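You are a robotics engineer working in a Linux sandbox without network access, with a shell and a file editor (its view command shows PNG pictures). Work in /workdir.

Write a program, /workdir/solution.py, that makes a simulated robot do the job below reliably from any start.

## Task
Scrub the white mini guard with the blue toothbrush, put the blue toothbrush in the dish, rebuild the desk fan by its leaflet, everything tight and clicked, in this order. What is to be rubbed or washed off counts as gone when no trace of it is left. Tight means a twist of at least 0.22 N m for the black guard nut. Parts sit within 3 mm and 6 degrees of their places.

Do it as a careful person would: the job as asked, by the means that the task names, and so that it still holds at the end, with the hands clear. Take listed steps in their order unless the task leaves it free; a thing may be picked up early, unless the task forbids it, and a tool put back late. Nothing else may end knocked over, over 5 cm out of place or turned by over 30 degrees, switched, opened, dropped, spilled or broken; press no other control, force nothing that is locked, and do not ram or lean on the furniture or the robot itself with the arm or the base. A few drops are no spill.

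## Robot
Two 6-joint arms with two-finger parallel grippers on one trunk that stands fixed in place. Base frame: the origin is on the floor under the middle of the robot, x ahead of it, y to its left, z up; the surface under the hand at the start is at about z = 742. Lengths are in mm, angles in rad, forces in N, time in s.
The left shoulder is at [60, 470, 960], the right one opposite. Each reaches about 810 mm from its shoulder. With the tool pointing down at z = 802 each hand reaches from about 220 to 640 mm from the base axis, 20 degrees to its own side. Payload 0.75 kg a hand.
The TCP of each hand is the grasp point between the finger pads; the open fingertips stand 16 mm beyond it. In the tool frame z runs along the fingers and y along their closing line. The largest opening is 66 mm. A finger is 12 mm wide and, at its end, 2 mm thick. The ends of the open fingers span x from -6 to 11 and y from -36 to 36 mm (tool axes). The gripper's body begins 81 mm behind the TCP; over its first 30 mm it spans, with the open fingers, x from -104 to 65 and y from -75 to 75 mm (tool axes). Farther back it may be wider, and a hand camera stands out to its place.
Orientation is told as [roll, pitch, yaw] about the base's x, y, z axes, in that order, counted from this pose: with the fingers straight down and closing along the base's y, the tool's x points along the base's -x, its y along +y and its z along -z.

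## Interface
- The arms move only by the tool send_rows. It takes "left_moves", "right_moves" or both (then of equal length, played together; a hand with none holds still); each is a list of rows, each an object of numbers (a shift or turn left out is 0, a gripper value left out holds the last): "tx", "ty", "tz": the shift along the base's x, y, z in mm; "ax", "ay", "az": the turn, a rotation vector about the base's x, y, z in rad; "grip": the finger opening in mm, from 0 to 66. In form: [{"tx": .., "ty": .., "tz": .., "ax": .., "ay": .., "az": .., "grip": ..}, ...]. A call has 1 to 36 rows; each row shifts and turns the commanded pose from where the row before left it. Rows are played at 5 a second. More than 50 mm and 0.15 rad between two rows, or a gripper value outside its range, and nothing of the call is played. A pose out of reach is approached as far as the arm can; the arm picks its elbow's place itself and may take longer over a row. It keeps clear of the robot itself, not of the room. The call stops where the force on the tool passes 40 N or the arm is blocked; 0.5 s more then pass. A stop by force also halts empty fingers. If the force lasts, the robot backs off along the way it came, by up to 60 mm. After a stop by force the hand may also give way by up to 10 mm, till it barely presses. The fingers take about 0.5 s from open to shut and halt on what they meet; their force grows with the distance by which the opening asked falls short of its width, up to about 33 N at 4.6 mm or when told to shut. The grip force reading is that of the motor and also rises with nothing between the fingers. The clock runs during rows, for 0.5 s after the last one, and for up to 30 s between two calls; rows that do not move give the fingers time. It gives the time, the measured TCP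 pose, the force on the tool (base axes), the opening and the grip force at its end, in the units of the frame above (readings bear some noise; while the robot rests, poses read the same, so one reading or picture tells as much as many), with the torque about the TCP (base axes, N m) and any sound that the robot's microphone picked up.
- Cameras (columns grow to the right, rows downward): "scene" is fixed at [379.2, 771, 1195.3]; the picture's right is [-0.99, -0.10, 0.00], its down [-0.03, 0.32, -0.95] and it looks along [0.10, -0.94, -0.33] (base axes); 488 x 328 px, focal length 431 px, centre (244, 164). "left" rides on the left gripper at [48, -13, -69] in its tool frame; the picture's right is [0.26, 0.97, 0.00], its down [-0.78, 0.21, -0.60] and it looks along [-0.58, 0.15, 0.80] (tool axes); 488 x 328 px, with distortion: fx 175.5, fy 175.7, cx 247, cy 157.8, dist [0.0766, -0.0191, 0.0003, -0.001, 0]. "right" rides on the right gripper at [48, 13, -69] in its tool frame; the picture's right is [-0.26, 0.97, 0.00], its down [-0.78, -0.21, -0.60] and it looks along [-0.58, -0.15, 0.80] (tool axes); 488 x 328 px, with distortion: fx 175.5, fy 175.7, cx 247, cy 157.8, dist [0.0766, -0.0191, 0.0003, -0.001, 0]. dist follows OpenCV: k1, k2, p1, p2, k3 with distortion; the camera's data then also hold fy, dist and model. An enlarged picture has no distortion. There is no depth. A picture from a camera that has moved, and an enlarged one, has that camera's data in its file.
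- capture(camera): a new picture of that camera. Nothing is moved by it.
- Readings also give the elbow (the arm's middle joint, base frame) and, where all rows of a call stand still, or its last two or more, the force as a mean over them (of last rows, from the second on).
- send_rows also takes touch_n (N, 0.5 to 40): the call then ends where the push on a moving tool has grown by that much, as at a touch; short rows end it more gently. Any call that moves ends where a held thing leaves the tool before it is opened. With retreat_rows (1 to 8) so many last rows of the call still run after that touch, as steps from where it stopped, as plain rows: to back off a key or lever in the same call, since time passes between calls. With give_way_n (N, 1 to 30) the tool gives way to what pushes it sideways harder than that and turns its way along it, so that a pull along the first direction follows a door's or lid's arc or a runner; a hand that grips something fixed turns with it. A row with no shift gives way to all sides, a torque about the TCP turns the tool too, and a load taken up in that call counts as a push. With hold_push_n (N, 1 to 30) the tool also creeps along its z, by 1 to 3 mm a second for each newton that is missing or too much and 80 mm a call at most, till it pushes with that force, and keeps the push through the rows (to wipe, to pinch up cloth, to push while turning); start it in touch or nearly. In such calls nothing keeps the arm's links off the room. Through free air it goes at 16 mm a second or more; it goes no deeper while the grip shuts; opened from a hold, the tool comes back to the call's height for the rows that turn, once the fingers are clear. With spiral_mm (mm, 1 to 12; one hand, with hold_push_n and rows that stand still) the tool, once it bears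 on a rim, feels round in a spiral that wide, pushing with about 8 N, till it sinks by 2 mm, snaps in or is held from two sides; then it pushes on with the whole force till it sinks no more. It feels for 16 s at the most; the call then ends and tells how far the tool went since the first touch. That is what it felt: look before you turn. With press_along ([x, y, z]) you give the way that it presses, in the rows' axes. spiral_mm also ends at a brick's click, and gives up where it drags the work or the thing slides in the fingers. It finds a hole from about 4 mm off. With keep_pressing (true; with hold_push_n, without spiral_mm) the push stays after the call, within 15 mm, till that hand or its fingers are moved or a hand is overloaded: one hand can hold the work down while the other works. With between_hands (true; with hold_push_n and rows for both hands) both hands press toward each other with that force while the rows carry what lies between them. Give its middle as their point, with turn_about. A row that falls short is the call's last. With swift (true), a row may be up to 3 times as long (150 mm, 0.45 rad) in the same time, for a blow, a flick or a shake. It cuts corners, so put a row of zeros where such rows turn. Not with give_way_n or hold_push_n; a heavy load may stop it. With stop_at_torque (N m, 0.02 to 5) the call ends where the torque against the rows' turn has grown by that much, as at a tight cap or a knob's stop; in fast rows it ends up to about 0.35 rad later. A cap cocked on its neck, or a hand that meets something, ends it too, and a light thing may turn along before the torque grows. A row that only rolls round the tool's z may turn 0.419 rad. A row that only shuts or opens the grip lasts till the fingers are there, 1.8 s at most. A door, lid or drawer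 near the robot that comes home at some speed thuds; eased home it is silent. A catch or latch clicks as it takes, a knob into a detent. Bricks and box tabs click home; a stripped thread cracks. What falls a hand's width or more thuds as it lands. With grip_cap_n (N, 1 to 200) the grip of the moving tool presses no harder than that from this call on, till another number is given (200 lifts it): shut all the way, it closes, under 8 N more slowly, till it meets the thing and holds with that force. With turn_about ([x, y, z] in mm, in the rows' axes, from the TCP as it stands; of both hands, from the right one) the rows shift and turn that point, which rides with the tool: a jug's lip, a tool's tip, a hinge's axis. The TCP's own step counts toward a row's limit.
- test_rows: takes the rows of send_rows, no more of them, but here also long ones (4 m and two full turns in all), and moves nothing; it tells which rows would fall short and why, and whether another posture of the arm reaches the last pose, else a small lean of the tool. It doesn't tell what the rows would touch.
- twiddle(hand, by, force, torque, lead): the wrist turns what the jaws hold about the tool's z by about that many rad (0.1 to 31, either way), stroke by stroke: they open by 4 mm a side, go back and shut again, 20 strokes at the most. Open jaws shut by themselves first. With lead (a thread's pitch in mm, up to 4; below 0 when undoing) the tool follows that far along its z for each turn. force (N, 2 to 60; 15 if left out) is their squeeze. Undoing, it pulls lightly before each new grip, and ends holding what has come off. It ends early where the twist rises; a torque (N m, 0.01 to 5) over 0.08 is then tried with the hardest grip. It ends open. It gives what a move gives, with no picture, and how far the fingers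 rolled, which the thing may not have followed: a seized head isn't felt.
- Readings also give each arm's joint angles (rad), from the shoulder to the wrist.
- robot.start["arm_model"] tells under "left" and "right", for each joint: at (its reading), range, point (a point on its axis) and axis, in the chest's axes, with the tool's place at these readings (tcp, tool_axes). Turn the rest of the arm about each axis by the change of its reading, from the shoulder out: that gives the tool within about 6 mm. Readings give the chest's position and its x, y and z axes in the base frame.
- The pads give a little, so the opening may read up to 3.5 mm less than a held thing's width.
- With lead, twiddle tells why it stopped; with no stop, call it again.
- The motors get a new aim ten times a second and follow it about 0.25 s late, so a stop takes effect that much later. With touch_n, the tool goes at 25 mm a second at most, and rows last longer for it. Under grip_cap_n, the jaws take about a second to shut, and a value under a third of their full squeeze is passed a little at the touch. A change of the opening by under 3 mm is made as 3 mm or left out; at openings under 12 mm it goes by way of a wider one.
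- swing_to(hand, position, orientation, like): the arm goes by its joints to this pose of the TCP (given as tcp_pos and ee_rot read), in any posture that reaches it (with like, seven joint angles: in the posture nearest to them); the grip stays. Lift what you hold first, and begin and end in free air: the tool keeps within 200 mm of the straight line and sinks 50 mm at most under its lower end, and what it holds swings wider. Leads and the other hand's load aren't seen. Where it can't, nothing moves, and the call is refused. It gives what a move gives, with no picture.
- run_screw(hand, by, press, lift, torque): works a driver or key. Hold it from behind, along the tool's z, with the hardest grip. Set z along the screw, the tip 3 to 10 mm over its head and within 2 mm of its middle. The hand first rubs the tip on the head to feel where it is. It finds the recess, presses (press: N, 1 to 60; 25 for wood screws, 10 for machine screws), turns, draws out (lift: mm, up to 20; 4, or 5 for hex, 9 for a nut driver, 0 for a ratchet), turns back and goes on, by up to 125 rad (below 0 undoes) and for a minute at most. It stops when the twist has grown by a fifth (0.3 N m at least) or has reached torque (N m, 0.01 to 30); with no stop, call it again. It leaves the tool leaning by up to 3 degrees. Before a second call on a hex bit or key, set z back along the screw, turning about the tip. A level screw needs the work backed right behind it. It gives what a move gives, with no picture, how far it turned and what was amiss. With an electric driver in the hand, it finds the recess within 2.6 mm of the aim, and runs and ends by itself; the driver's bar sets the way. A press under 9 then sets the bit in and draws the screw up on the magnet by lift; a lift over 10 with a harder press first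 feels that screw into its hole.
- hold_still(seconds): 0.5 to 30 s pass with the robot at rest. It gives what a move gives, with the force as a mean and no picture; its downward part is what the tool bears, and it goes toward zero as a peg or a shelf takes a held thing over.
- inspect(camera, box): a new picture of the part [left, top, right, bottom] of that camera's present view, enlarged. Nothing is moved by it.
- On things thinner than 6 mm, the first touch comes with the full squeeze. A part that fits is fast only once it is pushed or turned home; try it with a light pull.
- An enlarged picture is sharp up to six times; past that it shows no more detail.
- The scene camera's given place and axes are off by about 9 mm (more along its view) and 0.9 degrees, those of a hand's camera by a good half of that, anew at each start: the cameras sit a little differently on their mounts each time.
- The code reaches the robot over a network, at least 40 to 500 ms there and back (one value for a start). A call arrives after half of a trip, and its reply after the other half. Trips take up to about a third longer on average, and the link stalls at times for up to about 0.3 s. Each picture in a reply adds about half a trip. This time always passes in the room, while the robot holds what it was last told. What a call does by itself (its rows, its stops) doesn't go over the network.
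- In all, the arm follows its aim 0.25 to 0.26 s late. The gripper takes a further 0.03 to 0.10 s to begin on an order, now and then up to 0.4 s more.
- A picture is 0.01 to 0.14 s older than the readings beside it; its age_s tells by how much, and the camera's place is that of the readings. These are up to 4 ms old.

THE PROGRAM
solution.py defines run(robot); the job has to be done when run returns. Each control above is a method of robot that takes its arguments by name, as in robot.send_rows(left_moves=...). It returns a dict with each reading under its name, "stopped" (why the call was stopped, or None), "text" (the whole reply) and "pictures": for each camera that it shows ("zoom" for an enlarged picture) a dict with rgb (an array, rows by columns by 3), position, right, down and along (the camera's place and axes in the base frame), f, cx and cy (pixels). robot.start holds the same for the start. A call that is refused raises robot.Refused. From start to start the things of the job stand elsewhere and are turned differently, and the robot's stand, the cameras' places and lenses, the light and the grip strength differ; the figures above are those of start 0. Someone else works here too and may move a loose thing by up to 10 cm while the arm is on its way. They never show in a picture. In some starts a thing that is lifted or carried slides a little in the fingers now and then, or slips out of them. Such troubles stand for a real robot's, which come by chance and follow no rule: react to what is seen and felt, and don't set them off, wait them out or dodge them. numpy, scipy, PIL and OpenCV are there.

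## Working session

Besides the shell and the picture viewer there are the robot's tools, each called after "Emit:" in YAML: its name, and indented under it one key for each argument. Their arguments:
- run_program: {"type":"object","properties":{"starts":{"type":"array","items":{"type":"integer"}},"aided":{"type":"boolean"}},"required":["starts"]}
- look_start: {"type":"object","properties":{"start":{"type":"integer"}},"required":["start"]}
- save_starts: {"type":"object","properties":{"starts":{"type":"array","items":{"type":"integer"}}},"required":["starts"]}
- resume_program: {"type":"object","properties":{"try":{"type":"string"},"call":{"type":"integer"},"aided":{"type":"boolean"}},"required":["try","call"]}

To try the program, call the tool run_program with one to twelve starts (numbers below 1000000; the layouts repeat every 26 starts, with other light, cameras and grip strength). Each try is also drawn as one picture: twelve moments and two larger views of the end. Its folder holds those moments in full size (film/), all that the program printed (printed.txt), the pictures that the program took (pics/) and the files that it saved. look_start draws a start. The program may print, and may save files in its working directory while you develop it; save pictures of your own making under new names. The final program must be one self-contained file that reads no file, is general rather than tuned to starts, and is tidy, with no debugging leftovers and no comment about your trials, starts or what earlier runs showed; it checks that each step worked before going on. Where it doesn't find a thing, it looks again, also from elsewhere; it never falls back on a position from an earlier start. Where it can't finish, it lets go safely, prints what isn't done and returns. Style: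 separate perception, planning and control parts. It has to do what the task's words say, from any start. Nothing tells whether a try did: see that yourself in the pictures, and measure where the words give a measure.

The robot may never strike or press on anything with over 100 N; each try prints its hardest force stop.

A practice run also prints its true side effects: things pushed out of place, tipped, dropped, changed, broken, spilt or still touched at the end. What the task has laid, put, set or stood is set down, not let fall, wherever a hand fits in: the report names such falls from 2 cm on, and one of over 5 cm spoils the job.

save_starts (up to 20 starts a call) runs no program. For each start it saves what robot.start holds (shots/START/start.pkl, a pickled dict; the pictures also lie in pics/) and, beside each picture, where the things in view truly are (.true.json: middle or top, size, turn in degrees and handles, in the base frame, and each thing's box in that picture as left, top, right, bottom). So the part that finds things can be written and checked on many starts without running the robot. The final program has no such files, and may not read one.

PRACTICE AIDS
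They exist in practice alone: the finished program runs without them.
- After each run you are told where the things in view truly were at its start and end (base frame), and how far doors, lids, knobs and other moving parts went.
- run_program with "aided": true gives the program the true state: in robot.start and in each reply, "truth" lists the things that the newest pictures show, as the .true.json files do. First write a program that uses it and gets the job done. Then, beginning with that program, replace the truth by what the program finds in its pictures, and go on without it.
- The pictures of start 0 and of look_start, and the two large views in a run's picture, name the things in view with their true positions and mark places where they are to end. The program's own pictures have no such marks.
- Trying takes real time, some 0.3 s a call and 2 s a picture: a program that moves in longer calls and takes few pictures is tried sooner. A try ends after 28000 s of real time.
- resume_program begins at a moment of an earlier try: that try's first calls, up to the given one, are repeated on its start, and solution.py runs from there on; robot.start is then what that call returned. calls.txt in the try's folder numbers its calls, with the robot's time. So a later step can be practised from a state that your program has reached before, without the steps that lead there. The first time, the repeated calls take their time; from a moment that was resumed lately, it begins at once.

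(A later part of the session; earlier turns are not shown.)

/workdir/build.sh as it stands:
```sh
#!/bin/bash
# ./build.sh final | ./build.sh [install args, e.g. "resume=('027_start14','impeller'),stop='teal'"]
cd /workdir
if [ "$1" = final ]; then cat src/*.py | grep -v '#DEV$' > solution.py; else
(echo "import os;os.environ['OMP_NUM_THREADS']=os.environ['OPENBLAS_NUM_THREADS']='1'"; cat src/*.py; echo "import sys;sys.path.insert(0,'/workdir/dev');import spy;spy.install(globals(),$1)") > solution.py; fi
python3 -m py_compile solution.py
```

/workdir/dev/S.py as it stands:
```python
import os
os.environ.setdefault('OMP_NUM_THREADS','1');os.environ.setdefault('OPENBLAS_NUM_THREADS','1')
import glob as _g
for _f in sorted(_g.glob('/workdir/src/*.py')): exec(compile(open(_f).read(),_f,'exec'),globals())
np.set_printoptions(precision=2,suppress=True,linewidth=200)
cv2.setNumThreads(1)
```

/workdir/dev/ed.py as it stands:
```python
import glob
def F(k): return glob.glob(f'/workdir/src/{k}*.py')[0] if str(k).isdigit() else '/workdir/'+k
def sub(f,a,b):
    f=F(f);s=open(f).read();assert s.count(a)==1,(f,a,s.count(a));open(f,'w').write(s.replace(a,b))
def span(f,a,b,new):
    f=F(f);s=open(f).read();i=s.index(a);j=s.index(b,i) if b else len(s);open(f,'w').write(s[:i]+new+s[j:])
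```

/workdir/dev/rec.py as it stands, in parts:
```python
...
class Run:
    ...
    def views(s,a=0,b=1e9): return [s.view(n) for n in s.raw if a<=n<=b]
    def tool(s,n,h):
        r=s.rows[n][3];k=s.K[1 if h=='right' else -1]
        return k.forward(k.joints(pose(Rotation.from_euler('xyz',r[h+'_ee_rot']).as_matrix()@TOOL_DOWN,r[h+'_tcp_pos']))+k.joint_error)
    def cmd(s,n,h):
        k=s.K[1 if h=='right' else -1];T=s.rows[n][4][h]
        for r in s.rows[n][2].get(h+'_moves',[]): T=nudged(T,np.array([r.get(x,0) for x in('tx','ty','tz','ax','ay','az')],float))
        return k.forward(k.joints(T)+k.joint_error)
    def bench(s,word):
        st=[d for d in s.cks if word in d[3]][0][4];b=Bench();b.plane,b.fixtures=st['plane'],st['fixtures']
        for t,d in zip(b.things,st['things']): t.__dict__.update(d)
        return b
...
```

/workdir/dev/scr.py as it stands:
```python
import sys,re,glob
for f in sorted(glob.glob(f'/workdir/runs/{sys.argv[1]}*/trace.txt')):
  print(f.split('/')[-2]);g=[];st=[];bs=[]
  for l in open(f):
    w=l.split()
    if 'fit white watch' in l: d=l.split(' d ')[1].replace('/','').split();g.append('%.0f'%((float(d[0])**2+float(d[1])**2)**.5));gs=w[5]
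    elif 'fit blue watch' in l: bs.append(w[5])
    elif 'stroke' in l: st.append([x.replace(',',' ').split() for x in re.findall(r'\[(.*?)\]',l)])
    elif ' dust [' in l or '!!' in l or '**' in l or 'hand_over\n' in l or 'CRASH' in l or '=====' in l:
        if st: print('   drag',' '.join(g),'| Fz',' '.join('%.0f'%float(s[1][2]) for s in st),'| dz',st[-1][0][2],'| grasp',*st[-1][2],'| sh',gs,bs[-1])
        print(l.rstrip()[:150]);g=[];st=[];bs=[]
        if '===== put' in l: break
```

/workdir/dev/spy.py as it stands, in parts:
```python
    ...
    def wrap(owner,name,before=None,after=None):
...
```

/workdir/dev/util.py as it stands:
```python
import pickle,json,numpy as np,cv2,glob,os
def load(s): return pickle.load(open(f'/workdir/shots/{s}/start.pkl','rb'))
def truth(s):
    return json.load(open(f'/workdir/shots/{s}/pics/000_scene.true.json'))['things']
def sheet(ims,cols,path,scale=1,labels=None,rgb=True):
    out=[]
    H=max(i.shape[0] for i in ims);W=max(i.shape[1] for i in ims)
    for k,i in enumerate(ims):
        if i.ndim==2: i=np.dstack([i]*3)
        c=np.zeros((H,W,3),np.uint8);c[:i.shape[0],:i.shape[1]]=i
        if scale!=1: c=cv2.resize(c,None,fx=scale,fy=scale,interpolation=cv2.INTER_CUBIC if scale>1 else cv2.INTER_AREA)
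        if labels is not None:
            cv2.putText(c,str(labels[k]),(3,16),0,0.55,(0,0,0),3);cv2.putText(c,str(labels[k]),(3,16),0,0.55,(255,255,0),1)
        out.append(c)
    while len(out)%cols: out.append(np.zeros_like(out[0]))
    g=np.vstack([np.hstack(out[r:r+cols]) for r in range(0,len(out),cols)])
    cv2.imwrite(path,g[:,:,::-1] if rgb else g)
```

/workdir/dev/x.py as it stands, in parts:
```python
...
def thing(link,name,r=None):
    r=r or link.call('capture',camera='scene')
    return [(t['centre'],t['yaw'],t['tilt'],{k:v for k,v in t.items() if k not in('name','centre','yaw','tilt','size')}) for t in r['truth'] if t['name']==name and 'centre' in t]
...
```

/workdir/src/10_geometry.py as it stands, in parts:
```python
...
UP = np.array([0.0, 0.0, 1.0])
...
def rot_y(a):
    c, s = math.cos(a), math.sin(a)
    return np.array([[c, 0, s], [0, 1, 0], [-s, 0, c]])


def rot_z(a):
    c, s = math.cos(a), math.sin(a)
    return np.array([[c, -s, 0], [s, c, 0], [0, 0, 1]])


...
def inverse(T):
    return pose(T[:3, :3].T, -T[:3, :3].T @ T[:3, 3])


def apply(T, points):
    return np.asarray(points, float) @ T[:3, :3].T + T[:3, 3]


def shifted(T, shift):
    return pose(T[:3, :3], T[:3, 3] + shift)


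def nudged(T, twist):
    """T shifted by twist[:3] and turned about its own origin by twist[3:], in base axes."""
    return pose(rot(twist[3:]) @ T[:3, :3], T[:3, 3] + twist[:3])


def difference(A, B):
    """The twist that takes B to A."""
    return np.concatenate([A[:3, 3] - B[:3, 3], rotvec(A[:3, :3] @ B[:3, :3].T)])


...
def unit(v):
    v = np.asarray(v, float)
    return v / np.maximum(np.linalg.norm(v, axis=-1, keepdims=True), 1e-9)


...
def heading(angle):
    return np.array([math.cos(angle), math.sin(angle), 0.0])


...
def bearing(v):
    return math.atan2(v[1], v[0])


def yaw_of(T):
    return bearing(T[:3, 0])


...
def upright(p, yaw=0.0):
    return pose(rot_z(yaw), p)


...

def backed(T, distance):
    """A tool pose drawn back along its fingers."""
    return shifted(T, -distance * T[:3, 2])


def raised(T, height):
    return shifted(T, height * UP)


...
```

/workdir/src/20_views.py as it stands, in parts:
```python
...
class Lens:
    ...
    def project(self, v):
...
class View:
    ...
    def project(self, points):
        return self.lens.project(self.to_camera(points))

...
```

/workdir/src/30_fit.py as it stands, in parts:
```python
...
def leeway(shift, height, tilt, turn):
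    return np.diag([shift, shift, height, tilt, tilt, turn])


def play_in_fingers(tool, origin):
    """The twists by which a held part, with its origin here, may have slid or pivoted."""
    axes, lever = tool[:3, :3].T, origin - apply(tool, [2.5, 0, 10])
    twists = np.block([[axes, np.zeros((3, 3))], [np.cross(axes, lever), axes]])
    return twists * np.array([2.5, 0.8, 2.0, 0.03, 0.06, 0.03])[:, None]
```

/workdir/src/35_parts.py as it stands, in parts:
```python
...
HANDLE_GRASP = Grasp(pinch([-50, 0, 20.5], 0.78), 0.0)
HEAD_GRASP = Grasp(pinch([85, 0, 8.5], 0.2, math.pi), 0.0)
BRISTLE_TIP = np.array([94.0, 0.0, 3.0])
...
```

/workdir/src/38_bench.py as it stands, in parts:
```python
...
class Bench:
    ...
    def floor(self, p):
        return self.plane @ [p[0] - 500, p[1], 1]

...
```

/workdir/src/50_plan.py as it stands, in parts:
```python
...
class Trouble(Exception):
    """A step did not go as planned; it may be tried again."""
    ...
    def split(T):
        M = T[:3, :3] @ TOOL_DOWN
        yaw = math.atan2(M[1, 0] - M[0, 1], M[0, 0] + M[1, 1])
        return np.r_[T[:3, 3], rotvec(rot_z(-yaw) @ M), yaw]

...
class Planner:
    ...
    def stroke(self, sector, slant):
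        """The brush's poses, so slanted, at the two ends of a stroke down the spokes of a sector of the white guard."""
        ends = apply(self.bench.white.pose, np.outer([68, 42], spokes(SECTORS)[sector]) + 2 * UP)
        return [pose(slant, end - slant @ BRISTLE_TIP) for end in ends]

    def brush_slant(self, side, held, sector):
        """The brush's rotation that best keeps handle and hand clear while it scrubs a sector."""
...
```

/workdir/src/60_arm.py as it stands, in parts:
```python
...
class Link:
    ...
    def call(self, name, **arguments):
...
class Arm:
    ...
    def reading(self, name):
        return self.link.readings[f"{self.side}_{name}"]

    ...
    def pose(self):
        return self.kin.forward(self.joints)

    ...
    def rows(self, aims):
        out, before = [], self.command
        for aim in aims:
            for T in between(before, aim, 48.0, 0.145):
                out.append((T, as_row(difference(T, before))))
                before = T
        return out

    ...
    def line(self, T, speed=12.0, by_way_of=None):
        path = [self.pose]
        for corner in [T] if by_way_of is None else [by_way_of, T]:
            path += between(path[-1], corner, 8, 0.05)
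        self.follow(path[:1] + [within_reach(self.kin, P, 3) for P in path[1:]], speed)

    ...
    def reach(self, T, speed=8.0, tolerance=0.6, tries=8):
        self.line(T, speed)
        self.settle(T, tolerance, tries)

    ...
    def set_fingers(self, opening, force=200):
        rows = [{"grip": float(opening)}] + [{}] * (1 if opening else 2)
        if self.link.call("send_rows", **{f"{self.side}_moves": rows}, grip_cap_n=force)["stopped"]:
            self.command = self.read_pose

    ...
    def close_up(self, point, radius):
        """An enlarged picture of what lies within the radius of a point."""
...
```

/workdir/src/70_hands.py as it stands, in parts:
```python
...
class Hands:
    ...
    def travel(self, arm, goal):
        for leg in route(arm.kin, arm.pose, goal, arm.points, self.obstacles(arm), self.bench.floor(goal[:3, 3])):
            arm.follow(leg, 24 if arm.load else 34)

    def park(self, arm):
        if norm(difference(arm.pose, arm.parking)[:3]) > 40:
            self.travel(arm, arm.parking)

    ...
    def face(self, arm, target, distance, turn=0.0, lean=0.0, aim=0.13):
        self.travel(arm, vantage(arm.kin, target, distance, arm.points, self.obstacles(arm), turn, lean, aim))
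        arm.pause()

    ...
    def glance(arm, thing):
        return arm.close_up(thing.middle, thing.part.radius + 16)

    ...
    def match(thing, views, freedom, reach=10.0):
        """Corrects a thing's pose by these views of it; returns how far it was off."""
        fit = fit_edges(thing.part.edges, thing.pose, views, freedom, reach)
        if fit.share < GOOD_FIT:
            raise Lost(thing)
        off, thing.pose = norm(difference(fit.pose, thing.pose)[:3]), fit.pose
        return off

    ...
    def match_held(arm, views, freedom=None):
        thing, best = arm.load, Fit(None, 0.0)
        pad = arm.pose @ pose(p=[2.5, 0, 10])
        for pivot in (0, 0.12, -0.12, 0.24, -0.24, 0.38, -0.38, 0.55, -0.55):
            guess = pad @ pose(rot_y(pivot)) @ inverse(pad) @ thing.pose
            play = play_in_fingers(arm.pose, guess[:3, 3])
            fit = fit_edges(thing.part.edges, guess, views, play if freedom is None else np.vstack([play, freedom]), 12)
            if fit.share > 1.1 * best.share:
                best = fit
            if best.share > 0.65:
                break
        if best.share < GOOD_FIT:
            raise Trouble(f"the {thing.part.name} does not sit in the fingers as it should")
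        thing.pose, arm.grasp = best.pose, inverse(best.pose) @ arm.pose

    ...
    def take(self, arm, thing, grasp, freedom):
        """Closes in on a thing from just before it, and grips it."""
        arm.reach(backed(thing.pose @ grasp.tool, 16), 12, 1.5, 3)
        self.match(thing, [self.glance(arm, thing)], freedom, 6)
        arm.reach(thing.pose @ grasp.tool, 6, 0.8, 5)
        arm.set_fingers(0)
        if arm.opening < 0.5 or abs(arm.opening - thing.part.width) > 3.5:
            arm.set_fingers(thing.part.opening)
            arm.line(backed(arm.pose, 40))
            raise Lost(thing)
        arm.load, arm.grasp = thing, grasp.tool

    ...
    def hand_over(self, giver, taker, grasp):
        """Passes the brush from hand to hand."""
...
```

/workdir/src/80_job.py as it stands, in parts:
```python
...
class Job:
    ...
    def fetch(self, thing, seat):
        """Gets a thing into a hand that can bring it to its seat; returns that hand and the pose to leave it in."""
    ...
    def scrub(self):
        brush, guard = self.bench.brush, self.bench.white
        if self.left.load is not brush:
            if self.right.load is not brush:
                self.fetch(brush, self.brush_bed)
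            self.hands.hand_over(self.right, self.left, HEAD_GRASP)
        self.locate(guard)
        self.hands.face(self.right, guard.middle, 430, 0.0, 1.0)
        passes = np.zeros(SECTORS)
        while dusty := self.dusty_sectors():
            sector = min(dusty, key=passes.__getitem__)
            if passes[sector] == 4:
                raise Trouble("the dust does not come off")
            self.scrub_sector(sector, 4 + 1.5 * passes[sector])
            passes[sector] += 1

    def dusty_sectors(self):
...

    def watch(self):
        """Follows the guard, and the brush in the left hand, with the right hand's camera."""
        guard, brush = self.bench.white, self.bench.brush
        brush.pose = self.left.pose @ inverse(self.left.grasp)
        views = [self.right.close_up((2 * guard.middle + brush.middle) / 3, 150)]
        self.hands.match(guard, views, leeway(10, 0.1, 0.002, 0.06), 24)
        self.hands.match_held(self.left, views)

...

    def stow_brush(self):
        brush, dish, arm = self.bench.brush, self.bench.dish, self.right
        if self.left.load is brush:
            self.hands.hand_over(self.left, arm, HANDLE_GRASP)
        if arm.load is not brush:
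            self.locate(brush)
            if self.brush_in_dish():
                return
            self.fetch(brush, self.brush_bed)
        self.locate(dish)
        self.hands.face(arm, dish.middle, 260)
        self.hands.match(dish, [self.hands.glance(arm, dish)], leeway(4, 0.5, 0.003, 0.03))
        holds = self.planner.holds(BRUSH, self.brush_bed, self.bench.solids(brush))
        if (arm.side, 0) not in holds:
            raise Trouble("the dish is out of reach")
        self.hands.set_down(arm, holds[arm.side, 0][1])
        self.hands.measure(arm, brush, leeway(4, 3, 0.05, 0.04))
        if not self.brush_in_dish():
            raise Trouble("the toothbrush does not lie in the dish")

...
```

```bash
cd /workdir && sed -n 1,48p runs/031_start1/trace.txt | grep -v "white watch" | cut -c1-120 | tail -36; cd dev; grep -m2 "blue watch" ../runs/031_start1/trace.txt | cut -d' ' -f1 | head -1 | xargs -I{} env W=400 C=3 python3 rec.py 031_start1 {} 154 197
```

```text
84 95   fit blue take 0.75 at [ 476.  -240.4  742.9] d -0.0 0.1 -0.1 /-0 2 -1
86 97   settle 1 0.2 0.4 -0.2 /2 2 -1
87 99   took 11.2
88 100 hand_over
98 119   fit blue hand_over 0.86 at [391.4 -10.8 898.8] d -0.2 -0.6 -0.2 /6 1 1
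104 126   fit blue take 0.91 at [391.3 -10.4 898.8] d -0.2 0.4 0.0 /-0 -0 2
110 131   settle 5 -0.6 2.3 -1.6 /7 6 -1
111 133   took 10.9
111 133   relax release [405.3 -66.5 933.6] [-1.0, 0.2, -0.5] -0.04
120 149   fit white dusty_sectors 0.95 at [417.4 164.7 742. ] d 0.1 0.0 -0.5 /6 10 -0
121 149   dust [10. 11. 11. 12. 10. 11. 10. 12.]
125 156   fit blue watch 0.94 at [444.2 108.7 774.6] d -0.3 -1.0 -1.4 /45 -25 -4
126 159    stroke [3.6 1.9 2.1] [5.2, -0.3, 1.2] grasp [ 1.3  0.5 -2.8  5.1]
128 160   fit blue watch 0.95 at [446.8 108.9 777.5] d -0.4 -0.2 -0.0 /-6 -14 4
129 162    stroke [0.8 0.5 1.8] [4.7, -1.3, 0.7] grasp [ 1.6  0.1 -2.6  5. ]
131 164   fit blue watch 0.96 at [446.9 107.3 778. ] d -0.3 -0.8 0.5 /-3 -11 2
132 166    stroke [2.  1.4 2.4] [5.5, -1.1, 2.8] grasp [ 2.6  0.2 -3.   5.2]
134 167   fit blue watch 0.97 at [446.7 107.1 778.1] d -0.2 -0.5 0.5 /-3 -7 2
135 169    stroke [1.2 0.8 2.8] [4.3, 0.5, 4.1] grasp [ 3.2  0.1 -3.4  5.2]
137 171   fit blue watch 0.96 at [447.8 107.5 778.6] d -0.3 -0.3 0.5 /-1 -1 -1
138 173    stroke [ 1.6 -0.1  3.5] [5.6, 0.0, 2.9] grasp [ 3.7 -0.  -3.7  5.2]
140 174   fit blue watch 0.97 at [449.6 106.5 778.4] d -0.3 -0.3 0.1 /0 -0 1
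141 177    stroke [-0.1 -0.1  3.7] [4.9, -1.3, 1.5] grasp [ 4.1 -0.2 -3.7  5.2]
143 178   fit blue watch 0.94 at [452.5 105.4 777.9] d -0.2 -0.3 0.3 /1 -1 -1
147 185   fit white dusty_sectors 0.95 at [422.4 172.1 741.7] d -1.3 -1.9 -0.1 /5 1 2
148 185   dust [10. 11. 11. 13. 11. 12. 11. 11.]
154 196   fit blue watch 0.15 at [501.1 296.  796.8] d 3.8 -6.7 -1.0 /45 19 -53
154 196   fit blue watch 0.13 at [501.9 304.1 787.4] d 2.4 -1.7 -0.2 /8 11 -23
154 196   fit blue watch 0.14 at [497.6 292.8 805.7] d 3.2 -5.7 -1.8 /34 24 -39
154 196   fit blue watch 0.15 at [502.7 306.6 777.1] d 1.5 -1.4 0.2 /9 2 -19
154 196   fit blue watch 0.13 at [492.1 288.8 815.3] d 1.1 -4.4 -1.2 /28 10 -18
154 196   fit blue watch 0.15 at [499.7 310.  762.8] d -2.5 1.0 -1.4 /-12 -1 26
154 196   fit blue watch 0.17 at [487.1 282.7 824.3] d 0.6 -3.3 -1.7 /18 10 -10
154 196   fit blue watch 0.23 at [494.8 310.9 741.2] d -7.6 2.8 -7.5 /-69 29 83
154 196   fit blue watch 0.16 at [483.3 271.3 834.3] d 3.1 -4.4 -1.5 /30 34 -15
154 196 !! Trying to scrub the white guard: the blue toothbrush does not sit in the fingers as it should.
```

View /workdir/v/a.png

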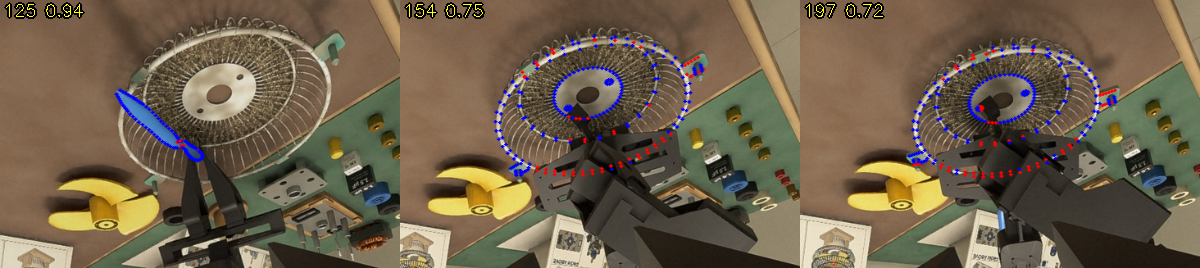

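```bash
cd /workdir/dev && python3 - <<'EOF'
from ed import *
span(80,"    def watch(self)","    def stow_brush",'''    def check_brush(self):
        """Sees with both hands' cameras how the brush sits in the left hand, and grips it anew if it has slid."""
        brush, left, right = self.bench.brush, self.left, self.right
        brush.pose = left.pose @ inverse(left.grasp)
        self.hands.match_held(left, [self.hands.glance(right, brush), left.close_up(apply(brush.pose, [75, 0, 14]), 35)])
        slid = difference(left.grasp @ PAD, HEAD_GRASP.tool @ PAD)
        say('   grasp',slid[[0,1,2,4]]*[1,1,1,100]) #DEV
        if abs(slid[0]) > 7 or abs(slid[2]) > 3.5 or abs(slid[4]) > 0.3:
            self.hands.hand_over(left, right, HANDLE_GRASP)
            raise Trouble("the toothbrush has slid in the fingers")

    def scrub_sector(self, sector, depth, strokes=6):
        """Brushes along the spokes toward the hub, since outward strokes drag the loose guard along."""
        arm, guard = self.left, self.bench.white
        slant = self.planner.brush_slant(arm.side, arm.grasp, sector)
        outer, inner = (T @ arm.grasp for T in self.planner.stroke(sector, slant))
        self.hands.travel(arm, raised(outer, 25))
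        arm.reach(raised(outer, 12), 8, 2, 2)
        lead = 0.2 * difference(inner, outer)[:3]
        for _ in range(strokes):
            outer, inner = (T @ arm.grasp for T in self.planner.stroke(sector, slant))
            arm.line(shifted(inner, lead - depth * UP), 9, by_way_of=raised(outer, -depth))
            lead = np.clip(lead + 0.6 * difference(inner, arm.pose)[:3], [-15, -15, 0], [15, 15, 0])
            say('   stroke',difference(arm.pose,inner)[:3],arm.reading('ft_force'),'%.2f %.0f'%(math.acos(slant[2,2]),np.degrees(wrap(bearing(slant[:,0])-bearing(difference(outer,inner))))),unit(difference(outer,inner)[:2])*10) #DEV
            arm.line(raised(outer, 14), 12, by_way_of=raised(arm.pose, 16))
            self.hands.match(guard, [self.hands.glance(self.right, guard)], leeway(10, 0.1, 0.002, 0.06), 24)

''')
sub(80,'''                raise Trouble("the dust does not come off")
            self.scrub_sector(sector, 4 +''','''                raise Trouble("the dust does not come off")
            self.check_brush()
            self.scrub_sector(sector, 5 +''')
sub(10,'''def backed(T''','''PAD = pose(p=[2.5, 0, 10])


def backed(T''')
sub(30,"origin - apply(tool, [2.5, 0, 10])","origin - (tool @ PAD)[:3, 3]")
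sub(70,"pad = arm.pose @ pose(p=[2.5, 0, 10])","pad = arm.pose @ PAD")
sub(70,'''        arm.set_fingers(0)
        if arm.opening < 0.5''','''        missed = apply(inverse(thing.pose @ grasp.tool), arm.pose[:3, 3])
        arm.set_fingers(0)
        if arm.opening < 0.5''')
sub(70,"arm.load, arm.grasp = thing, grasp.tool","arm.load, arm.grasp = thing, grasp.tool @ pose(p=missed * [1, 0, 1])")
open('scr.py','w').write('''import sys,re,glob
for f in sorted(glob.glob(f'/workdir/runs/{sys.argv[1]}*/trace.txt')):
  print(f.split('/')[-2]);g=[];st=[];gr='';gs=[]
  for l in open(f):
    w=l.split()
    if 'fit white scrub_sector' in l: d=l.split(' d ')[1].replace('/','').split();u=st[-1][2];g.append('%.0f'%((float(d[0])*float(u[0])+float(d[1])*float(u[1]))/10));gs.append(w[5])
    elif '   grasp' in l: gr=' '.join(re.findall(r'\\[(.*?)\\]',l)[0].split())
    elif 'stroke' in l: st.append([x.replace(',',' ').split() for x in re.findall(r'\\[(.*?)\\]',l)]);sl=l.split(']')[2].split('[')[0]
    elif ' dust [' in l or '!!' in l or '**' in l or 'CRASH' in l or '===== put' in l:
        print(' '.join(l.replace('.','').split())[:110],*(['| out',*g,'| Fz',*['%.0f'%float(s[1][2]) for s in st],'| dz',st[-1][0][2],'| g',gr,'|',sl,min(gs or [0])] if st else []));g=[];st=[];gs=[]
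        if '===== put' in l: break
''')
EOF
cd ..; ./build.sh "resume=('027_start1','scrub')"
```

```text
(no output)
```

Emit:
resume_program:
  try: "027_start1"
  call: 74

```text
start 1: the program ran to its end; ended at 1075 s after 753 calls; force stops 0; side effects: none; picture: runs/032_start1/film.png
truly, at the start (base frame, mm): blue toothbrush middle [470.0, -243.0, 759.0], turned -178.0 degrees; white mini guard middle [409.0, 166.0, 769.0], turned -88.0 degrees; dish top [325.0, -121.0, 746.0], turned -90.0 degrees; teal front guard middle [675.0, -111.0, 765.0], turned -180.0 degrees; black guard nut middle [619.0, 303.0, 749.0], turned -3.0 degrees; yellow impeller middle [641.0, 184.0, 762.0], turned 90.0 degrees; orange rim cap middle [536.0, -181.0, 750.0], turned 6.0 degrees; orange rim cap middle [381.0, 24.0, 750.0], turned 11.0 degrees; dish middle [325.0, -121.0, 748.0], turned -90.0 degrees; brass thumb nut middle [315.0, 350.0, 749.0], turned 90.0 degrees; yellow shaft cap middle [368.0, 351.0, 753.0], turned 90.0 degrees; brush rest middle [441.0, -244.0, 752.0], turned -88.0 degrees; brass thumb nut middle [315.0, 402.0, 749.0], turned 90.0 degrees; front motor shield middle [450.0, 381.0, 756.0], turned -90.0 degrees; white thermal fuse middle [368.0, 406.0, 754.0], turned -90.0 degrees; rotor middle [565.0, 371.0, 820.0], turned 90.0 degrees
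truly, at the end (base frame, mm): blue toothbrush middle [323.0, -125.0, 752.0], turned -89.0 degrees; white mini guard middle [563.0, 98.0, 769.0], turned -110.0 degrees; dish top [325.0, -121.0, 746.0], turned -90.0 degrees; teal front guard middle [675.0, -111.0, 765.0], turned -180.0 degrees; black guard nut middle [619.0, 303.0, 749.0], turned -3.0 degrees; yellow impeller middle [662.0, 211.0, 764.0], turned 178.0 degrees; orange rim cap middle [536.0, -181.0, 750.0], turned 6.0 degrees; orange rim cap middle [381.0, 11.0, 750.0], turned 9.0 degrees; brass thumb nut middle [315.0, 402.0, 749.0], turned 90.0 degrees; black capacitor middle [377.0, 468.0, 757.0], turned -90.0 degrees; white thermal fuse middle [368.0, 406.0, 754.0], turned -90.0 degrees; brass thumb nut middle [315.0, 350.0, 749.0], turned 90.0 degrees; yellow shaft cap middle [368.0, 351.0, 753.0], turned 90.0 degrees; blue bearing cover middle [380.0, 554.0, 754.0], turned 90.0 degrees; brown plug middle [475.0, -479.0, 770.0], turned 90.0 degrees; front motor shield middle [450.0, 381.0, 756.0], turned -90.0 degrees
Trying to scrub the white guard: the white mini guard is not where it was.
Trying to scrub the white guard: the toothbrush has slid in the fingers.
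Trying to scrub the white guard: the white mini guard is not where it was.
Trying to scrub the white guard: the white mini guard is not where it was.
Trying to scrub the white guard: the white mini guard is not where it was.
Trying to scrub the white guard: the white mini guard is not where it was.
Trying to scrub the white guard: the white mini guard is not where it was.
Trying to scrub the white guard: the white mini guard is not where it was.
Not done: scrub the white guard; put the toothbrush in the dish; clear the small parts from round the motor; mount the white guard; tighten the guard nut; click the impeller on; mount the teal guard; click the far rim cap on; click the near rim cap on
```

```bash
cd /workdir && python3 dev/scr.py 032
```

```text
032_start1
121 149 dust [10 10 11 12 10 11 11 11]
138 172 !! Trying to scrub the white guard: the white mini guard is not where it was | out 2 0 -12 -14 | Fz 3 3 2 3 | dz 1.9 | g -0.7 -0.6 -1. -0.6 |  0.28 47  0.35
212 266 dust [10 10 12 12 11 11 10 11]
240 306 dust [ 4 10 11 13 11 12 10 11] | out 2 -1 2 -0 -0 -0 | Fz 3 3 4 1 2 1 | dz -0.1 | g -0.5 -0.8 -0.7 11.1 |  0.68 -169  0.62
268 340 !! Trying to scrub the white guard: the toothbrush has slid in the fingers
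297 377 dust [ 4 10 11 13 11 11 10 11]
326 415 dust [ 4 10 11 13 11 12 10 11] | out -6 -1 -10 -1 -0 -0 | Fz 13 5 4 5 5 5 | dz 2.5 | g -0.6 -0.6 -1.5 5. |  0.28 59  0.65
338 431 !! Trying to scrub the white guard: the white mini guard is not where it was | out -12 -20 | Fz 10 10 | dz 1.6 | g -0.5 -0.8 -1.6 4.8 |  0.28 -47  0.37
412 527 dust [12 13 12 12 5 11 10 12]
430 550 !! Trying to scrub the white guard: the white mini guard is not where it was | out -2 -0 -0 -22 | Fz 8 6 7 5 | dz 0.2 | g -0.4 -0.8 -1.4 5.2 |  0.28 -6  0.27
503 649 dust [11 13 10 11 4 10 11 11]
527 682 !! Trying to scrub the white guard: the white mini guard is not where it was | out -18 -18 -17 -14 -17 -20 | Fz 10 8 11 15 8 8 | dz 2.4 | g -0.1 -0.9 -1.5 10.7 |  0.28 -89  0.21
600 780 dust [11 13 11 11 4 10 11 12]
614 797 !! Trying to scrub the white guard: the white mini guard is not where it was | out -16 -17 -13 | Fz 7 6 5 | dz 1.4 | g -0.1 -0.9 -1.3 6.5 |  0.28 -55  0.22
687 889 dust [12 13 11 11 4 10 12 12]
695 898 !! Trying to scrub the white guard: the white mini guard is not where it was | out -16 | Fz 6 | dz 1.5 | g -0. -0.7 -0.9 11. |  0.28 -49  0.31
768 991 dust [12 13 11 11 4 10 12 12]
777 1002 !! Trying to scrub the white guard: the white mini guard is not where it was | out -9 | Fz 6 | dz 1.3 | g -0.4 -1. -0.7 11.7 |  0.28 -50  0.30
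827 1074 !! Not done: scrub the white guard; put the toothbrush in the dish; clear the small parts from round 
```

```bash
cd /workdir && cat > dev/e1.py <<'EOF'
H=job.hands;b=job.bench;arm=job.left;N=121;S['n']=N+1
for h,a in H.arms.items():
    d=[d for d in D if d[0]=='rows' and d[1]<=N and h+'_moves' in d[2]][-1];T=d[4][h]
    for r in d[2][h+'_moves']: T=nudged(T,np.array([r.get(x,0) for x in('tx','ty','tz','ax','ay','az')],float))
    a.command=T
G0=b.white.pose=[d for d in D if d[0]=='fit' and d[1]==N-1][0][7];arm.load,arm.grasp=b.brush,HEAD_GRASP.tool
job.check_brush();H.park(job.right)
def tr():
    t={x['name'][:7]:x for x in job.link.call('capture',camera='left')['truth']};g=t['white m']
    b.white.pose=upright(G0[:3,3]+[g['centre'][0]-409,g['centre'][1]-166,0],yaw_of(G0)+math.radians(g['yaw']+88));return t.get('blue to')
for rel,tilt in ((0,.38),(45,.45),(180,.72),(90,.6),(-45,.45),(-135,.7)):
  for off in (0,11):
    home=bearing(arm.kin.shoulder-b.white.middle)-math.radians(rel)-yaw_of(b.white.pose)
    a=(math.floor(home/(math.pi/4))+.5)*math.pi/4+math.radians(off);out=[]
    for i,(r0,r1) in enumerate([(61,41),(41,61)]*2):
        R=rot_z(yaw_of(b.white.pose)+a+math.radians(rel))@rot_y(tilt)
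        A,B=[pose(R,apply(b.white.pose,r*heading(a)+2*UP)-R@BRISTLE_TIP)@arm.grasp for r in (r0,r1)]
        if i==0: H.travel(arm,raised(A,25))
        arm.reach(raised(A,10),8,2,2);arm.line(raised(A,-5),6);za=difference(arm.pose,A)[2]
        u=unit(difference(B,A)[:3]);arm.line(shifted(B,5*u-6*UP),8);zb=difference(arm.pose,B)[2];go=difference(arm.pose,A)[:3]@u;F=arm.reading('ft_force')[2]
        arm.line(raised(arm.pose,14),8);P=b.white.pose;br=tr();d=difference(b.white.pose,P)
        out.append('%s %.0f/%.0f y%.0f F%.0f z%.1f>%.1f'%('in' if r0>r1 else 'out',d[:3]@u,go,math.degrees(d[5]),F,za,zb))
    say(rel,off,' | '.join(out),'tilt %d/%.0f'%(180-br['tilt'],math.degrees(tilt)))
EOF
./build.sh "resume=('032_start1','scrub'),exp='e1.py'"; sed -n 120,122p runs/032_start1/calls.txt
```

```text
120 148.9 s inspect
121 149.0 s inspect
122 149.2 s inspect
```

Emit:
resume_program:
  try: "032_start1"
  call: 121
  aided: true

```text
start 1: the program ran to its end; ended at 146 s after 3 calls; force stops 0; side effects: none; picture: runs/033_start1/film.png
truly, at the start (base frame, mm): blue toothbrush middle [470.0, -243.0, 759.0], turned -178.0 degrees; white mini guard middle [409.0, 166.0, 769.0], turned -88.0 degrees; dish top [325.0, -121.0, 746.0], turned -90.0 degrees; teal front guard middle [675.0, -111.0, 765.0], turned -180.0 degrees; black guard nut middle [619.0, 303.0, 749.0], turned -3.0 degrees; yellow impeller middle [641.0, 184.0, 762.0], turned 90.0 degrees; orange rim cap middle [536.0, -181.0, 750.0], turned 6.0 degrees; orange rim cap middle [381.0, 24.0, 750.0], turned 11.0 degrees; dish middle [325.0, -121.0, 748.0], turned -90.0 degrees; brass thumb nut middle [315.0, 350.0, 749.0], turned 90.0 degrees; yellow shaft cap middle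 [368.0, 351.0, 753.0], turned 90.0 degrees; brush rest middle [441.0, -244.0, 752.0], turned -88.0 degrees; brass thumb nut middle [315.0, 402.0, 749.0], turned 90.0 degrees; front motor shield middle [450.0, 381.0, 756.0], turned -90.0 degrees; white thermal fuse middle [368.0, 406.0, 754.0], turned -90.0 degrees; rotor middle [565.0, 371.0, 820.0], turned 90.0 degrees
truly, at the end (base frame, mm): blue toothbrush middle [468.0, -239.0, 759.0], turned -178.0 degrees; white mini guard middle [409.0, 166.0, 769.0], turned -88.0 degrees; dish top [325.0, -121.0, 746.0], turned -90.0 degrees; teal front guard middle [675.0, -111.0, 765.0], turned -180.0 degrees; black guard nut middle [619.0, 303.0, 749.0], turned -3.0 degrees; yellow impeller middle [641.0, 184.0, 762.0], turned 90.0 degrees; orange rim cap middle [536.0, -181.0, 750.0], turned 6.0 degrees; orange rim cap middle [381.0, 24.0, 750.0], turned 11.0 degrees; dish middle [325.0, -121.0, 748.0], turned -90.0 degrees; brush rest middle [441.0, -244.0, 752.0], turned -88.0 degrees; yellow shaft cap middle [368.0, 351.0, 753.0], turned 90.0 degrees; front motor shield middle [450.0, 381.0, 756.0], turned -90.0 degrees; brass thumb nut middle [315.0, 350.0, 749.0], turned 90.0 degrees; rotor middle [565.0, 371.0, 820.0], turned 90.0 degrees; white thermal fuse middle [368.0, 406.0, 754.0], turned -90.0 degrees; drilled block middle [565.0, 371.0, 764.0], turned 90.0 degrees
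CRASH
```

```bash
cd /workdir && cut -c1-190 runs/033_start1/trace.txt | tail -n +3
```

```text
124 146   fit blue check_brush 0.00 at [484.5 113.7 870.6] d 0.0 0.0 0.0 /0 0 0
124 146   fit blue check_brush 0.00 at [490.2 108.8 890.1] d 0.0 0.0 0.0 /0 0 0
124 146   fit blue check_brush 0.00 at [480.4 117.3 861.6] d 0.0 0.0 0.0 /0 0 0
124 146   fit blue check_brush 0.00 at [491.7 107.5 900.4] d 0.0 0.0 0.0 /0 0 0
124 146   fit blue check_brush 0.00 at [474.6 122.3 852.1] d 0.0 0.0 0.0 /0 0 0
124 146   fit blue check_brush 0.00 at [492.2 107.  912.6] d 0.0 0.0 0.0 /0 0 0
124 146   fit blue check_brush 0.00 at [466.3 129.5 842.2] d 0.0 0.0 0.0 /0 0 0
124 146   fit blue check_brush 0.00 at [491.1 107.9 927.4] d 0.0 0.0 0.0 /0 0 0
124 146 CRASH Traceback (most recent call last):
  File "e1.py", line 7, in <module>
    job.check_brush();H.park(job.right)
    ~~~~~~~~~~~~~~~^^
  File "solution.py", line 1752, in check_brush
    self.hands.match_held(left, [self.hands.glance(right, brush), left.close_up(apply(brush.pose, [75, 0, 14]), 35)])
    ~~~~~~~~~~~~~~~~~~~~~^^^^^^^^^^^^^^^^^^^^^^^^^^^^^^^^^^^^^^^^^^^^^^^^^^^^^^^^^^^^^^^^^^^^^^^^^^^^^^^^^^^^^^^^^^^^
  File "solution.py", line 1528, in match_held
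    raise Trouble(f"the {thing.part.name} does not sit in the fingers as it should")
<run_path>.Trouble: the blue toothbrush does not sit in the fingers as it should
```

```bash
cd /workdir/dev && python3 -c "
from rec import *
for run in ('027_start1','032_start1'):
  R=Run(run)
  for n in list(range(75,88))+[99,100,101,102]:
    if n in R.rows:
        h='left' if 'left_moves' in R.rows[n][2] else 'right'
        print(run[:3],n,h[0],R.tool(n,h)[:3,3].round(1),difference(R.cmd(n,h),R.tool(n,h))[:3].round(1),R.rows[n][3]['time'])
"; sed -n 73,78p ../runs/032_start1/calls.txt; sed -n '73,78p;86,90p' ../runs/033_start1/calls.txt
```

```text
027 75 r [ 300.6 -449.  1009.8] [-0.5 -1.   3.1] 82.5
027 76 r [ 385.3 -243.2  818.6] [4.1 3.8 4.4] 86.7
027 79 r [ 410.3 -241.   790.3] [4.4 3.  4. ] 89.5
027 80 r [ 410.9 -241.4  788.8] [ 1.7 -1.3  2.2] 90.3
027 82 r [ 422.2 -240.8  778.9] [4.  3.3 4. ] 91.8
027 83 r [ 421.9 -241.4  776.9] [3.3 1.9 3.5] 92.6
027 84 r [ 422.2 -241.8  776.5] [3.1 2.2 3.9] 94.0
027 85 r [ 421.5 -241.8  778.5] [ 4.3  3.4 11.8] 95.2
027 86 l [ 299.9  449.1 1009.1] [0.2 0.8 3.8] 96.4
027 87 r [ 420.3 -241.6  926.5] [ 4.3  2.  15.1] 99.2
027 99 l [370.   73.6 940.1] [ 1.2 -4.1  7.3] 119.5
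027 100 l [371.3  71.6 942.4] [ 2.4 -1.5 19.8] 120.3
027 101 l [371.1  72.5 943.9] [ 0.9  1.2 17.1] 121.1
032 76 r [ 300.1 -448.9 1009.4] [-0.  -1.   3.5] 85.3
032 77 r [ 379.9 -244.   816.7] [3.8 4.5 4.7] 89.5
032 80 r [ 405.4 -241.3  789.4] [4.4 3.2 4.2] 92.3
032 81 r [ 405.9 -241.7  788.3] [3.9 0.8 3.9] 93.1
032 83 r [ 417.6 -240.1  779. ] [4.1 2.6 3.5] 94.7
032 84 r [ 417.6 -241.1  776.6] [ 1.  -0.6  1.6] 95.4
032 85 r [ 416.8 -243.3  775.7] [ 3.7  2.3 10.6] 96.3
032 86 r [ 418.  -241.7  777.2] [ 5.6  6.6 13.2] 97.2
032 87 r [ 418.9 -239.8  778.2] [1.7 2.2 9.1] 98.0
032 100 l [ 327.3   86.1 1031.9] [-1.9  0.8 14.3] 121.4
032 101 l [367.3  82.4 985.2] [ 2.2 -2.5  7.5] 123.0
032 102 l [369.8  74.1 942.3] [-0.5 -1.7  3.7] 124.6
73 75.8 s send_rows
74 81.3 s send_rows
75 82.6 s hold_still
76 85.3 s send_rows
77 89.5 s send_rows
78 90.6 s hold_still
73 75.8 s send_rows
74 81.3 s send_rows
75 82.6 s hold_still
76 85.3 s send_rows
77 89.5 s send_rows
78 90.6 s hold_still
86 97.2 s send_rows
87 98.0 s send_rows
88 98.8 s send_rows
89 100.1 s send_rows
90 101.3 s send_rows
```

```bash
cd /workdir && python3 - <<'EOF'
s=open('dev/e1.py').read()
s='''H=job.hands;b=job.bench;arm=job.left
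job.fetch(b.brush,job.brush_bed);H.hand_over(job.right,arm,HEAD_GRASP);H.face(job.right,b.white.middle,430,0.,1.);job.dusty_sectors();G0=b.white.pose
'''+s[s.index('job.check_brush'):]
open('dev/e1.py','w').write(s)
EOF
./build.sh "resume=('027_start1','scrub'),exp='e1.py'"
```

```text
(no output)
```

Emit:
resume_program:
  try: "027_start1"
  call: 74
  aided: true

```text
start 1: the program ran to its end; ended at 240 s after 109 calls; force stops 0; side effects: none; picture: runs/034_start1/film.png
truly, at the start (base frame, mm): blue toothbrush middle [470.0, -243.0, 759.0], turned -178.0 degrees; white mini guard middle [409.0, 166.0, 769.0], turned -88.0 degrees; dish top [325.0, -121.0, 746.0], turned -90.0 degrees; teal front guard middle [675.0, -111.0, 765.0], turned -180.0 degrees; black guard nut middle [619.0, 303.0, 749.0], turned -3.0 degrees; yellow impeller middle [641.0, 184.0, 762.0], turned 90.0 degrees; orange rim cap middle [536.0, -181.0, 750.0], turned 6.0 degrees; orange rim cap middle [381.0, 24.0, 750.0], turned 11.0 degrees; dish middle [325.0, -121.0, 748.0], turned -90.0 degrees; brass thumb nut middle [315.0, 350.0, 749.0], turned 90.0 degrees; yellow shaft cap middle [368.0, 351.0, 753.0], turned 90.0 degrees; brush rest middle [441.0, -244.0, 752.0], turned -88.0 degrees; brass thumb nut middle [315.0, 402.0, 749.0], turned 90.0 degrees; front motor shield middle [450.0, 381.0, 756.0], turned -90.0 degrees; white thermal fuse middle [368.0, 406.0, 754.0], turned -90.0 degrees; rotor middle [565.0, 371.0, 820.0], turned 90.0 degrees
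truly, at the end (base frame, mm): blue toothbrush middle [484.0, 128.0, 773.0], turned -60.0 degrees; white mini guard middle [416.0, 165.0, 769.0], turned -92.0 degrees; dish top [325.0, -121.0, 746.0], turned -90.0 degrees; teal front guard middle [675.0, -111.0, 765.0], turned -180.0 degrees; black guard nut middle [619.0, 303.0, 749.0], turned -3.0 degrees; yellow impeller middle [641.0, 184.0, 762.0], turned 90.0 degrees; orange rim cap middle [536.0, -181.0, 750.0], turned 6.0 degrees; orange rim cap middle [381.0, 24.0, 750.0], turned 11.0 degrees; rotor middle [565.0, 371.0, 820.0], turned 90.0 degrees; drilled block middle [565.0, 371.0, 764.0], turned 90.0 degrees; brown plug middle [475.0, -479.0, 770.0], turned 90.0 degrees; brown plug middle [511.0, -479.0, 770.0], turned 90.0 degrees; brown lead middle [493.0, -386.0, 751.0]; dish middle [325.0, -121.0, 748.0], turned -90.0 degrees; blue plug middle [547.0, -479.0, 770.0], turned 90.0 degrees; blue bearing cover middle [380.0, 554.0, 754.0], turned 90.0 degrees
CRASH
```

```bash
cd /workdir && cut -c1-190 runs/034_start1/trace.txt | tail -n +16 | head -24
```

```text
121 147    grasp [-1.3 -0.9  0.4  0.1]
148 190 0 0 in 1/28 y-1 F10 z0.6>1.1 | out 1/17 y1 F3 z1.6>1.3 | in 1/28 y0 F11 z1.1>1.5 | out 0/17 y0 F3 z1.5>1.1 tilt 21/22
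174 222 0 11 in 0/26 y0 F10 z0.9>1.4 | out 0/18 y1 F4 z1.5>0.7 | in 12/25 y2 F11 z0.6>1.0 | out 2/19 y1 F1 z1.3>0.8 tilt 19/22
183 240 ** send_rows stopped in row 5 (left hand): the held thing left the tool; the commanded pose is now the measured one None
183 240 CRASH Traceback (most recent call last):
  File "solution.py", line 1286, in line
    self.follow(path[:1] + [within_reach(self.kin, P, 3) for P in path[1:]], speed)
    ~~~~~~~~~~~^^^^^^^^^^^^^^^^^^^^^^^^^^^^^^^^^^^^^^^^^^^^^^^^^^^^^^^^^^^^^^^^^^^^
  File "solution.py", line 1280, in follow
    self.send(self.aims(np.column_stack([np.interp(stations, way, q) for q in joints.T])))
    ~~~~~~~~~^^^^^^^^^^^^^^^^^^^^^^^^^^^^^^^^^^^^^^^^^^^^^^^^^^^^^^^^^^^^^^^^^^^^^^^^^^^^^
  File "solution.py", line 1272, in send
    raise Trouble(f"the {self.side} hand was stopped: {stopped}")
<run_path>.Trouble: the left hand was stopped: stopped in row 5 (left hand): the held thing left the tool; the commanded pose is now the measured one
```

```bash
cd /workdir/dev && python3 -c "
from rec import *
R=Run('034_start1')
print([R.rows[n][3]['left_gripper_width'] for n in range(110,184,4) if n in R.rows])
for n in range(171,184):
    if n in R.rows: r=R.rows[n][3];print(n,R.tool(n,'left')[:3,3].round(1),r['left_ft_force'],r['left_gripper_width'],r['left_finger_force'],len(R.rows[n][2]['left_moves']),r['time'])
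R2=Run('027_start1');print([R2.rows[n][3]['left_gripper_width'] for n in range(108,303,6) if n in R2.rows])
ims=[]
for v in R.views(125)[::3]+R.views(125)[-1:]:
    c=v.project(apply(v.tool,[2.5,0,10])).astype(int);ims.append(cv2.resize(v.rgb[c[1]-35:c[1]+55,c[0]-40:c[0]+40],None,fx=3.5,fy=3.5,interpolation=cv2.INTER_CUBIC))
sheet(ims,4,'../v/a.png')
"
```

```text
[10.9, 10.9, 10.9, 10.9, 10.9, 10.9, 10.9, 10.9, 10.9, 10.9, 10.9, 10.9, 10.9, 10.9]
171 [393.4 163.7 769.3] [-5.2, 5.0, 10.5] 10.9 33.2 5 218.6
172 [371.5 167.7 768.8] [2.3, -1.0, 1.3] 10.9 32.3 5 220.2
173 [370.7 166.  781.3] [1.3, 0.0, -2.5] 10.9 32.8 4 221.5
175 [370.5 165.5 854.8] [-0.8, 0.2, -1.6] 10.9 33.1 5 223.3
176 [446.3 222.2 858.3] [-1.6, 1.0, 0.2] 10.9 33.1 32 230.3
177 [448.  221.7 795.4] [-0.3, -0.1, 0.2] 10.9 32.8 6 232.1
178 [446.3 221.8 779.7] [-1.4, 0.4, 1.4] 10.9 32.9 4 233.4
179 [450.  220.6 769. ] [-4.2, 3.7, 8.9] 10.9 33.1 6 235.2
180 [449.7 203.7 769.8] [-2.6, 5.2, 8.4] 10.9 33.2 5 236.8
181 [450.4 203.  783.3] [1.3, -1.1, -2.9] 10.9 33.1 5 238.4
183 [448.  200.9 783.1] [-2.4, 1.5, 2.1] 0.0 25.3 7 239.8
[10.9, 10.9, 10.9, 10.9, 10.9, 10.9, 10.9, 10.9, 10.9, 10.9, 10.9]Traceback (most recent call last):
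  File "<string>", line 11, in <module>
    sheet(ims,4,'../v/a.png')
    ~~~~~^^^^^^^^^^^^^^^^^^^^
  File "/workdir/dev/util.py", line 7, in sheet
    H=max(i.shape[0] for i in ims);W=max(i.shape[1] for i in ims)
ValueError: max() iterable argument is empty
```

View /workdir/v/a.png

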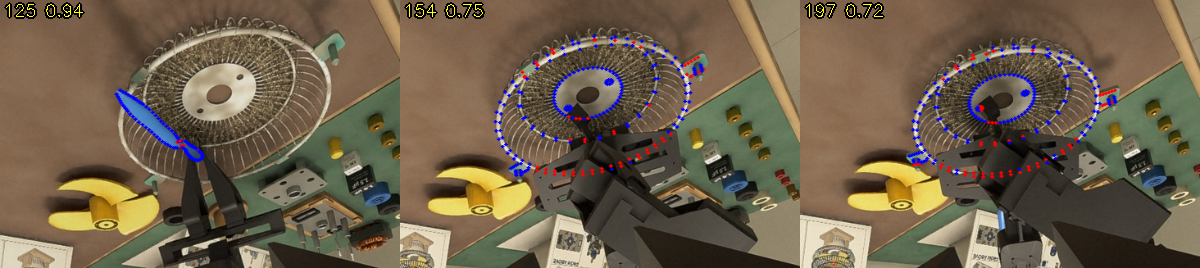

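```bash
cd /workdir && sed -i "s/-409,/-372,/; s/-166,0/-59,0/; s/\['yaw'\]+88/['yaw']+15/; s/((0,.38),(45,.45),(180,.72),(90,.6),(-45,.45),(-135,.7))/((45,.45),(180,.72),(90,.6),(-135,.7),(-45,.45),(0,.38))/" dev/e1.py && ./build.sh "resume=('027_start14','scrub'),exp='e1.py'"
```

```text
(no output)
```

Emit:
resume_program:
  try: "027_start14"
  call: 218
  aided: true

```text
start 14: the program ran to its end; ended at 380 s after 75 calls; force stops 0; side effects: sf brush is still touched; picture: runs/035_start14/film.png
truly, at the start (base frame, mm): blue toothbrush middle [474.0, -308.0, 759.0], turned -179.0 degrees; white mini guard middle [372.0, 59.0, 769.0], turned -15.0 degrees; dish top [325.0, -221.0, 746.0], turned -90.0 degrees; teal front guard middle [675.0, -211.0, 765.0], turned -180.0 degrees; black guard nut middle [643.0, 171.0, 749.0], turned -83.0 degrees; yellow impeller middle [624.0, 33.0, 762.0], turned 115.0 degrees; orange rim cap middle [529.0, -155.0, 750.0], turned 61.0 degrees; orange rim cap middle [405.0, -120.0, 750.0], turned -88.0 degrees; dish middle [325.0, -221.0, 748.0], turned -90.0 degrees; yellow shaft cap middle [368.0, 251.0, 753.0], turned 90.0 degrees; brass thumb nut middle [315.0, 250.0, 749.0], turned 90.0 degrees; brush rest middle [445.0, -308.0, 752.0], turned -89.0 degrees; white thermal fuse middle [368.0, 306.0, 754.0], turned -90.0 degrees; front motor shield middle [450.0, 281.0, 756.0], turned -90.0 degrees; brass thumb nut middle [315.0, 302.0, 749.0], turned 90.0 degrees; rotor middle [565.0, 271.0, 820.0], turned 90.0 degrees
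truly, at the end (base frame, mm): blue toothbrush middle [389.0, -11.0, 918.0], turned -76.0 degrees; white mini guard middle [372.0, 59.0, 769.0], turned -15.0 degrees; dish top [325.0, -221.0, 746.0], turned -90.0 degrees; teal front guard middle [675.0, -211.0, 765.0], turned -180.0 degrees; black guard nut middle [643.0, 171.0, 749.0], turned -83.0 degrees; yellow impeller middle [624.0, 33.0, 762.0], turned 115.0 degrees; orange rim cap middle [405.0, -120.0, 750.0], turned -88.0 degrees; dish middle [325.0, -221.0, 748.0], turned -90.0 degrees; brass thumb nut middle [315.0, 406.0, 749.0], turned 90.0 degrees; blue bearing cover middle [380.0, 454.0, 754.0], turned 90.0 degrees; black capacitor middle [377.0, 368.0, 757.0], turned -90.0 degrees; brass thumb nut middle [315.0, 354.0, 749.0], turned 90.0 degrees; brass thumb nut middle [315.0, 302.0, 749.0], turned 90.0 degrees; white thermal fuse middle [368.0, 306.0, 754.0], turned -90.0 degrees; brush rest middle [445.0, -308.0, 752.0], turned -89.0 degrees; rear motor frame middle [490.0, 466.0, 796.0], turned -90.0 degrees
CRASH
```

```bash
cd /workdir && cut -c1-190 runs/035_start14/trace.txt | tail -n +16 | head -24
```

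```text
268 346    grasp [-1.5  0.5 -3.7  1.1]
268 346 hand_over
276 357   fit blue hand_over 0.85 at [390.7  -8.8 900.6] d 1.9 0.9 0.7 /-6 -9 8
283 365   fit blue take 0.64 at [390.8  -7.4 901.2] d 0.2 1.4 0.6 /-2 -0 2
288 370   settle 4 0.7 -0.3 -0.1 /-6 1 -1
289 372   took 11.2
289 372   relax release [369.1  73.1 923.4] [1.4, -2.3, -0.5] 0.0
293 380 CRASH Traceback (most recent call last):
  File "/workdir/dev/spy.py", line 68, in run
    if exp: exec(compile(open('/workdir/dev/'+exp).read(),exp,'exec'),dict(G,job=job,S=S,D=D if resume else None,six=six))
            ~~~~^^^^^^^^^^^^^^^^^^^^^^^^^^^^^^^^^^^^^^^^^^^^^^^^^^^^^^^^^^^^^^^^^^^^^^^^^^^^^^^^^^^^^^^^^^^^^^^^^^^^^^^^^^
  File "e1.py", line 3, in <module>
    job.check_brush();H.park(job.right)
    ~~~~~~~~~~~~~~~^^
  File "solution.py", line 1757, in check_brush
    raise Trouble("the toothbrush has slid in the fingers")
<run_path>.Trouble: the toothbrush has slid in the fingers
```

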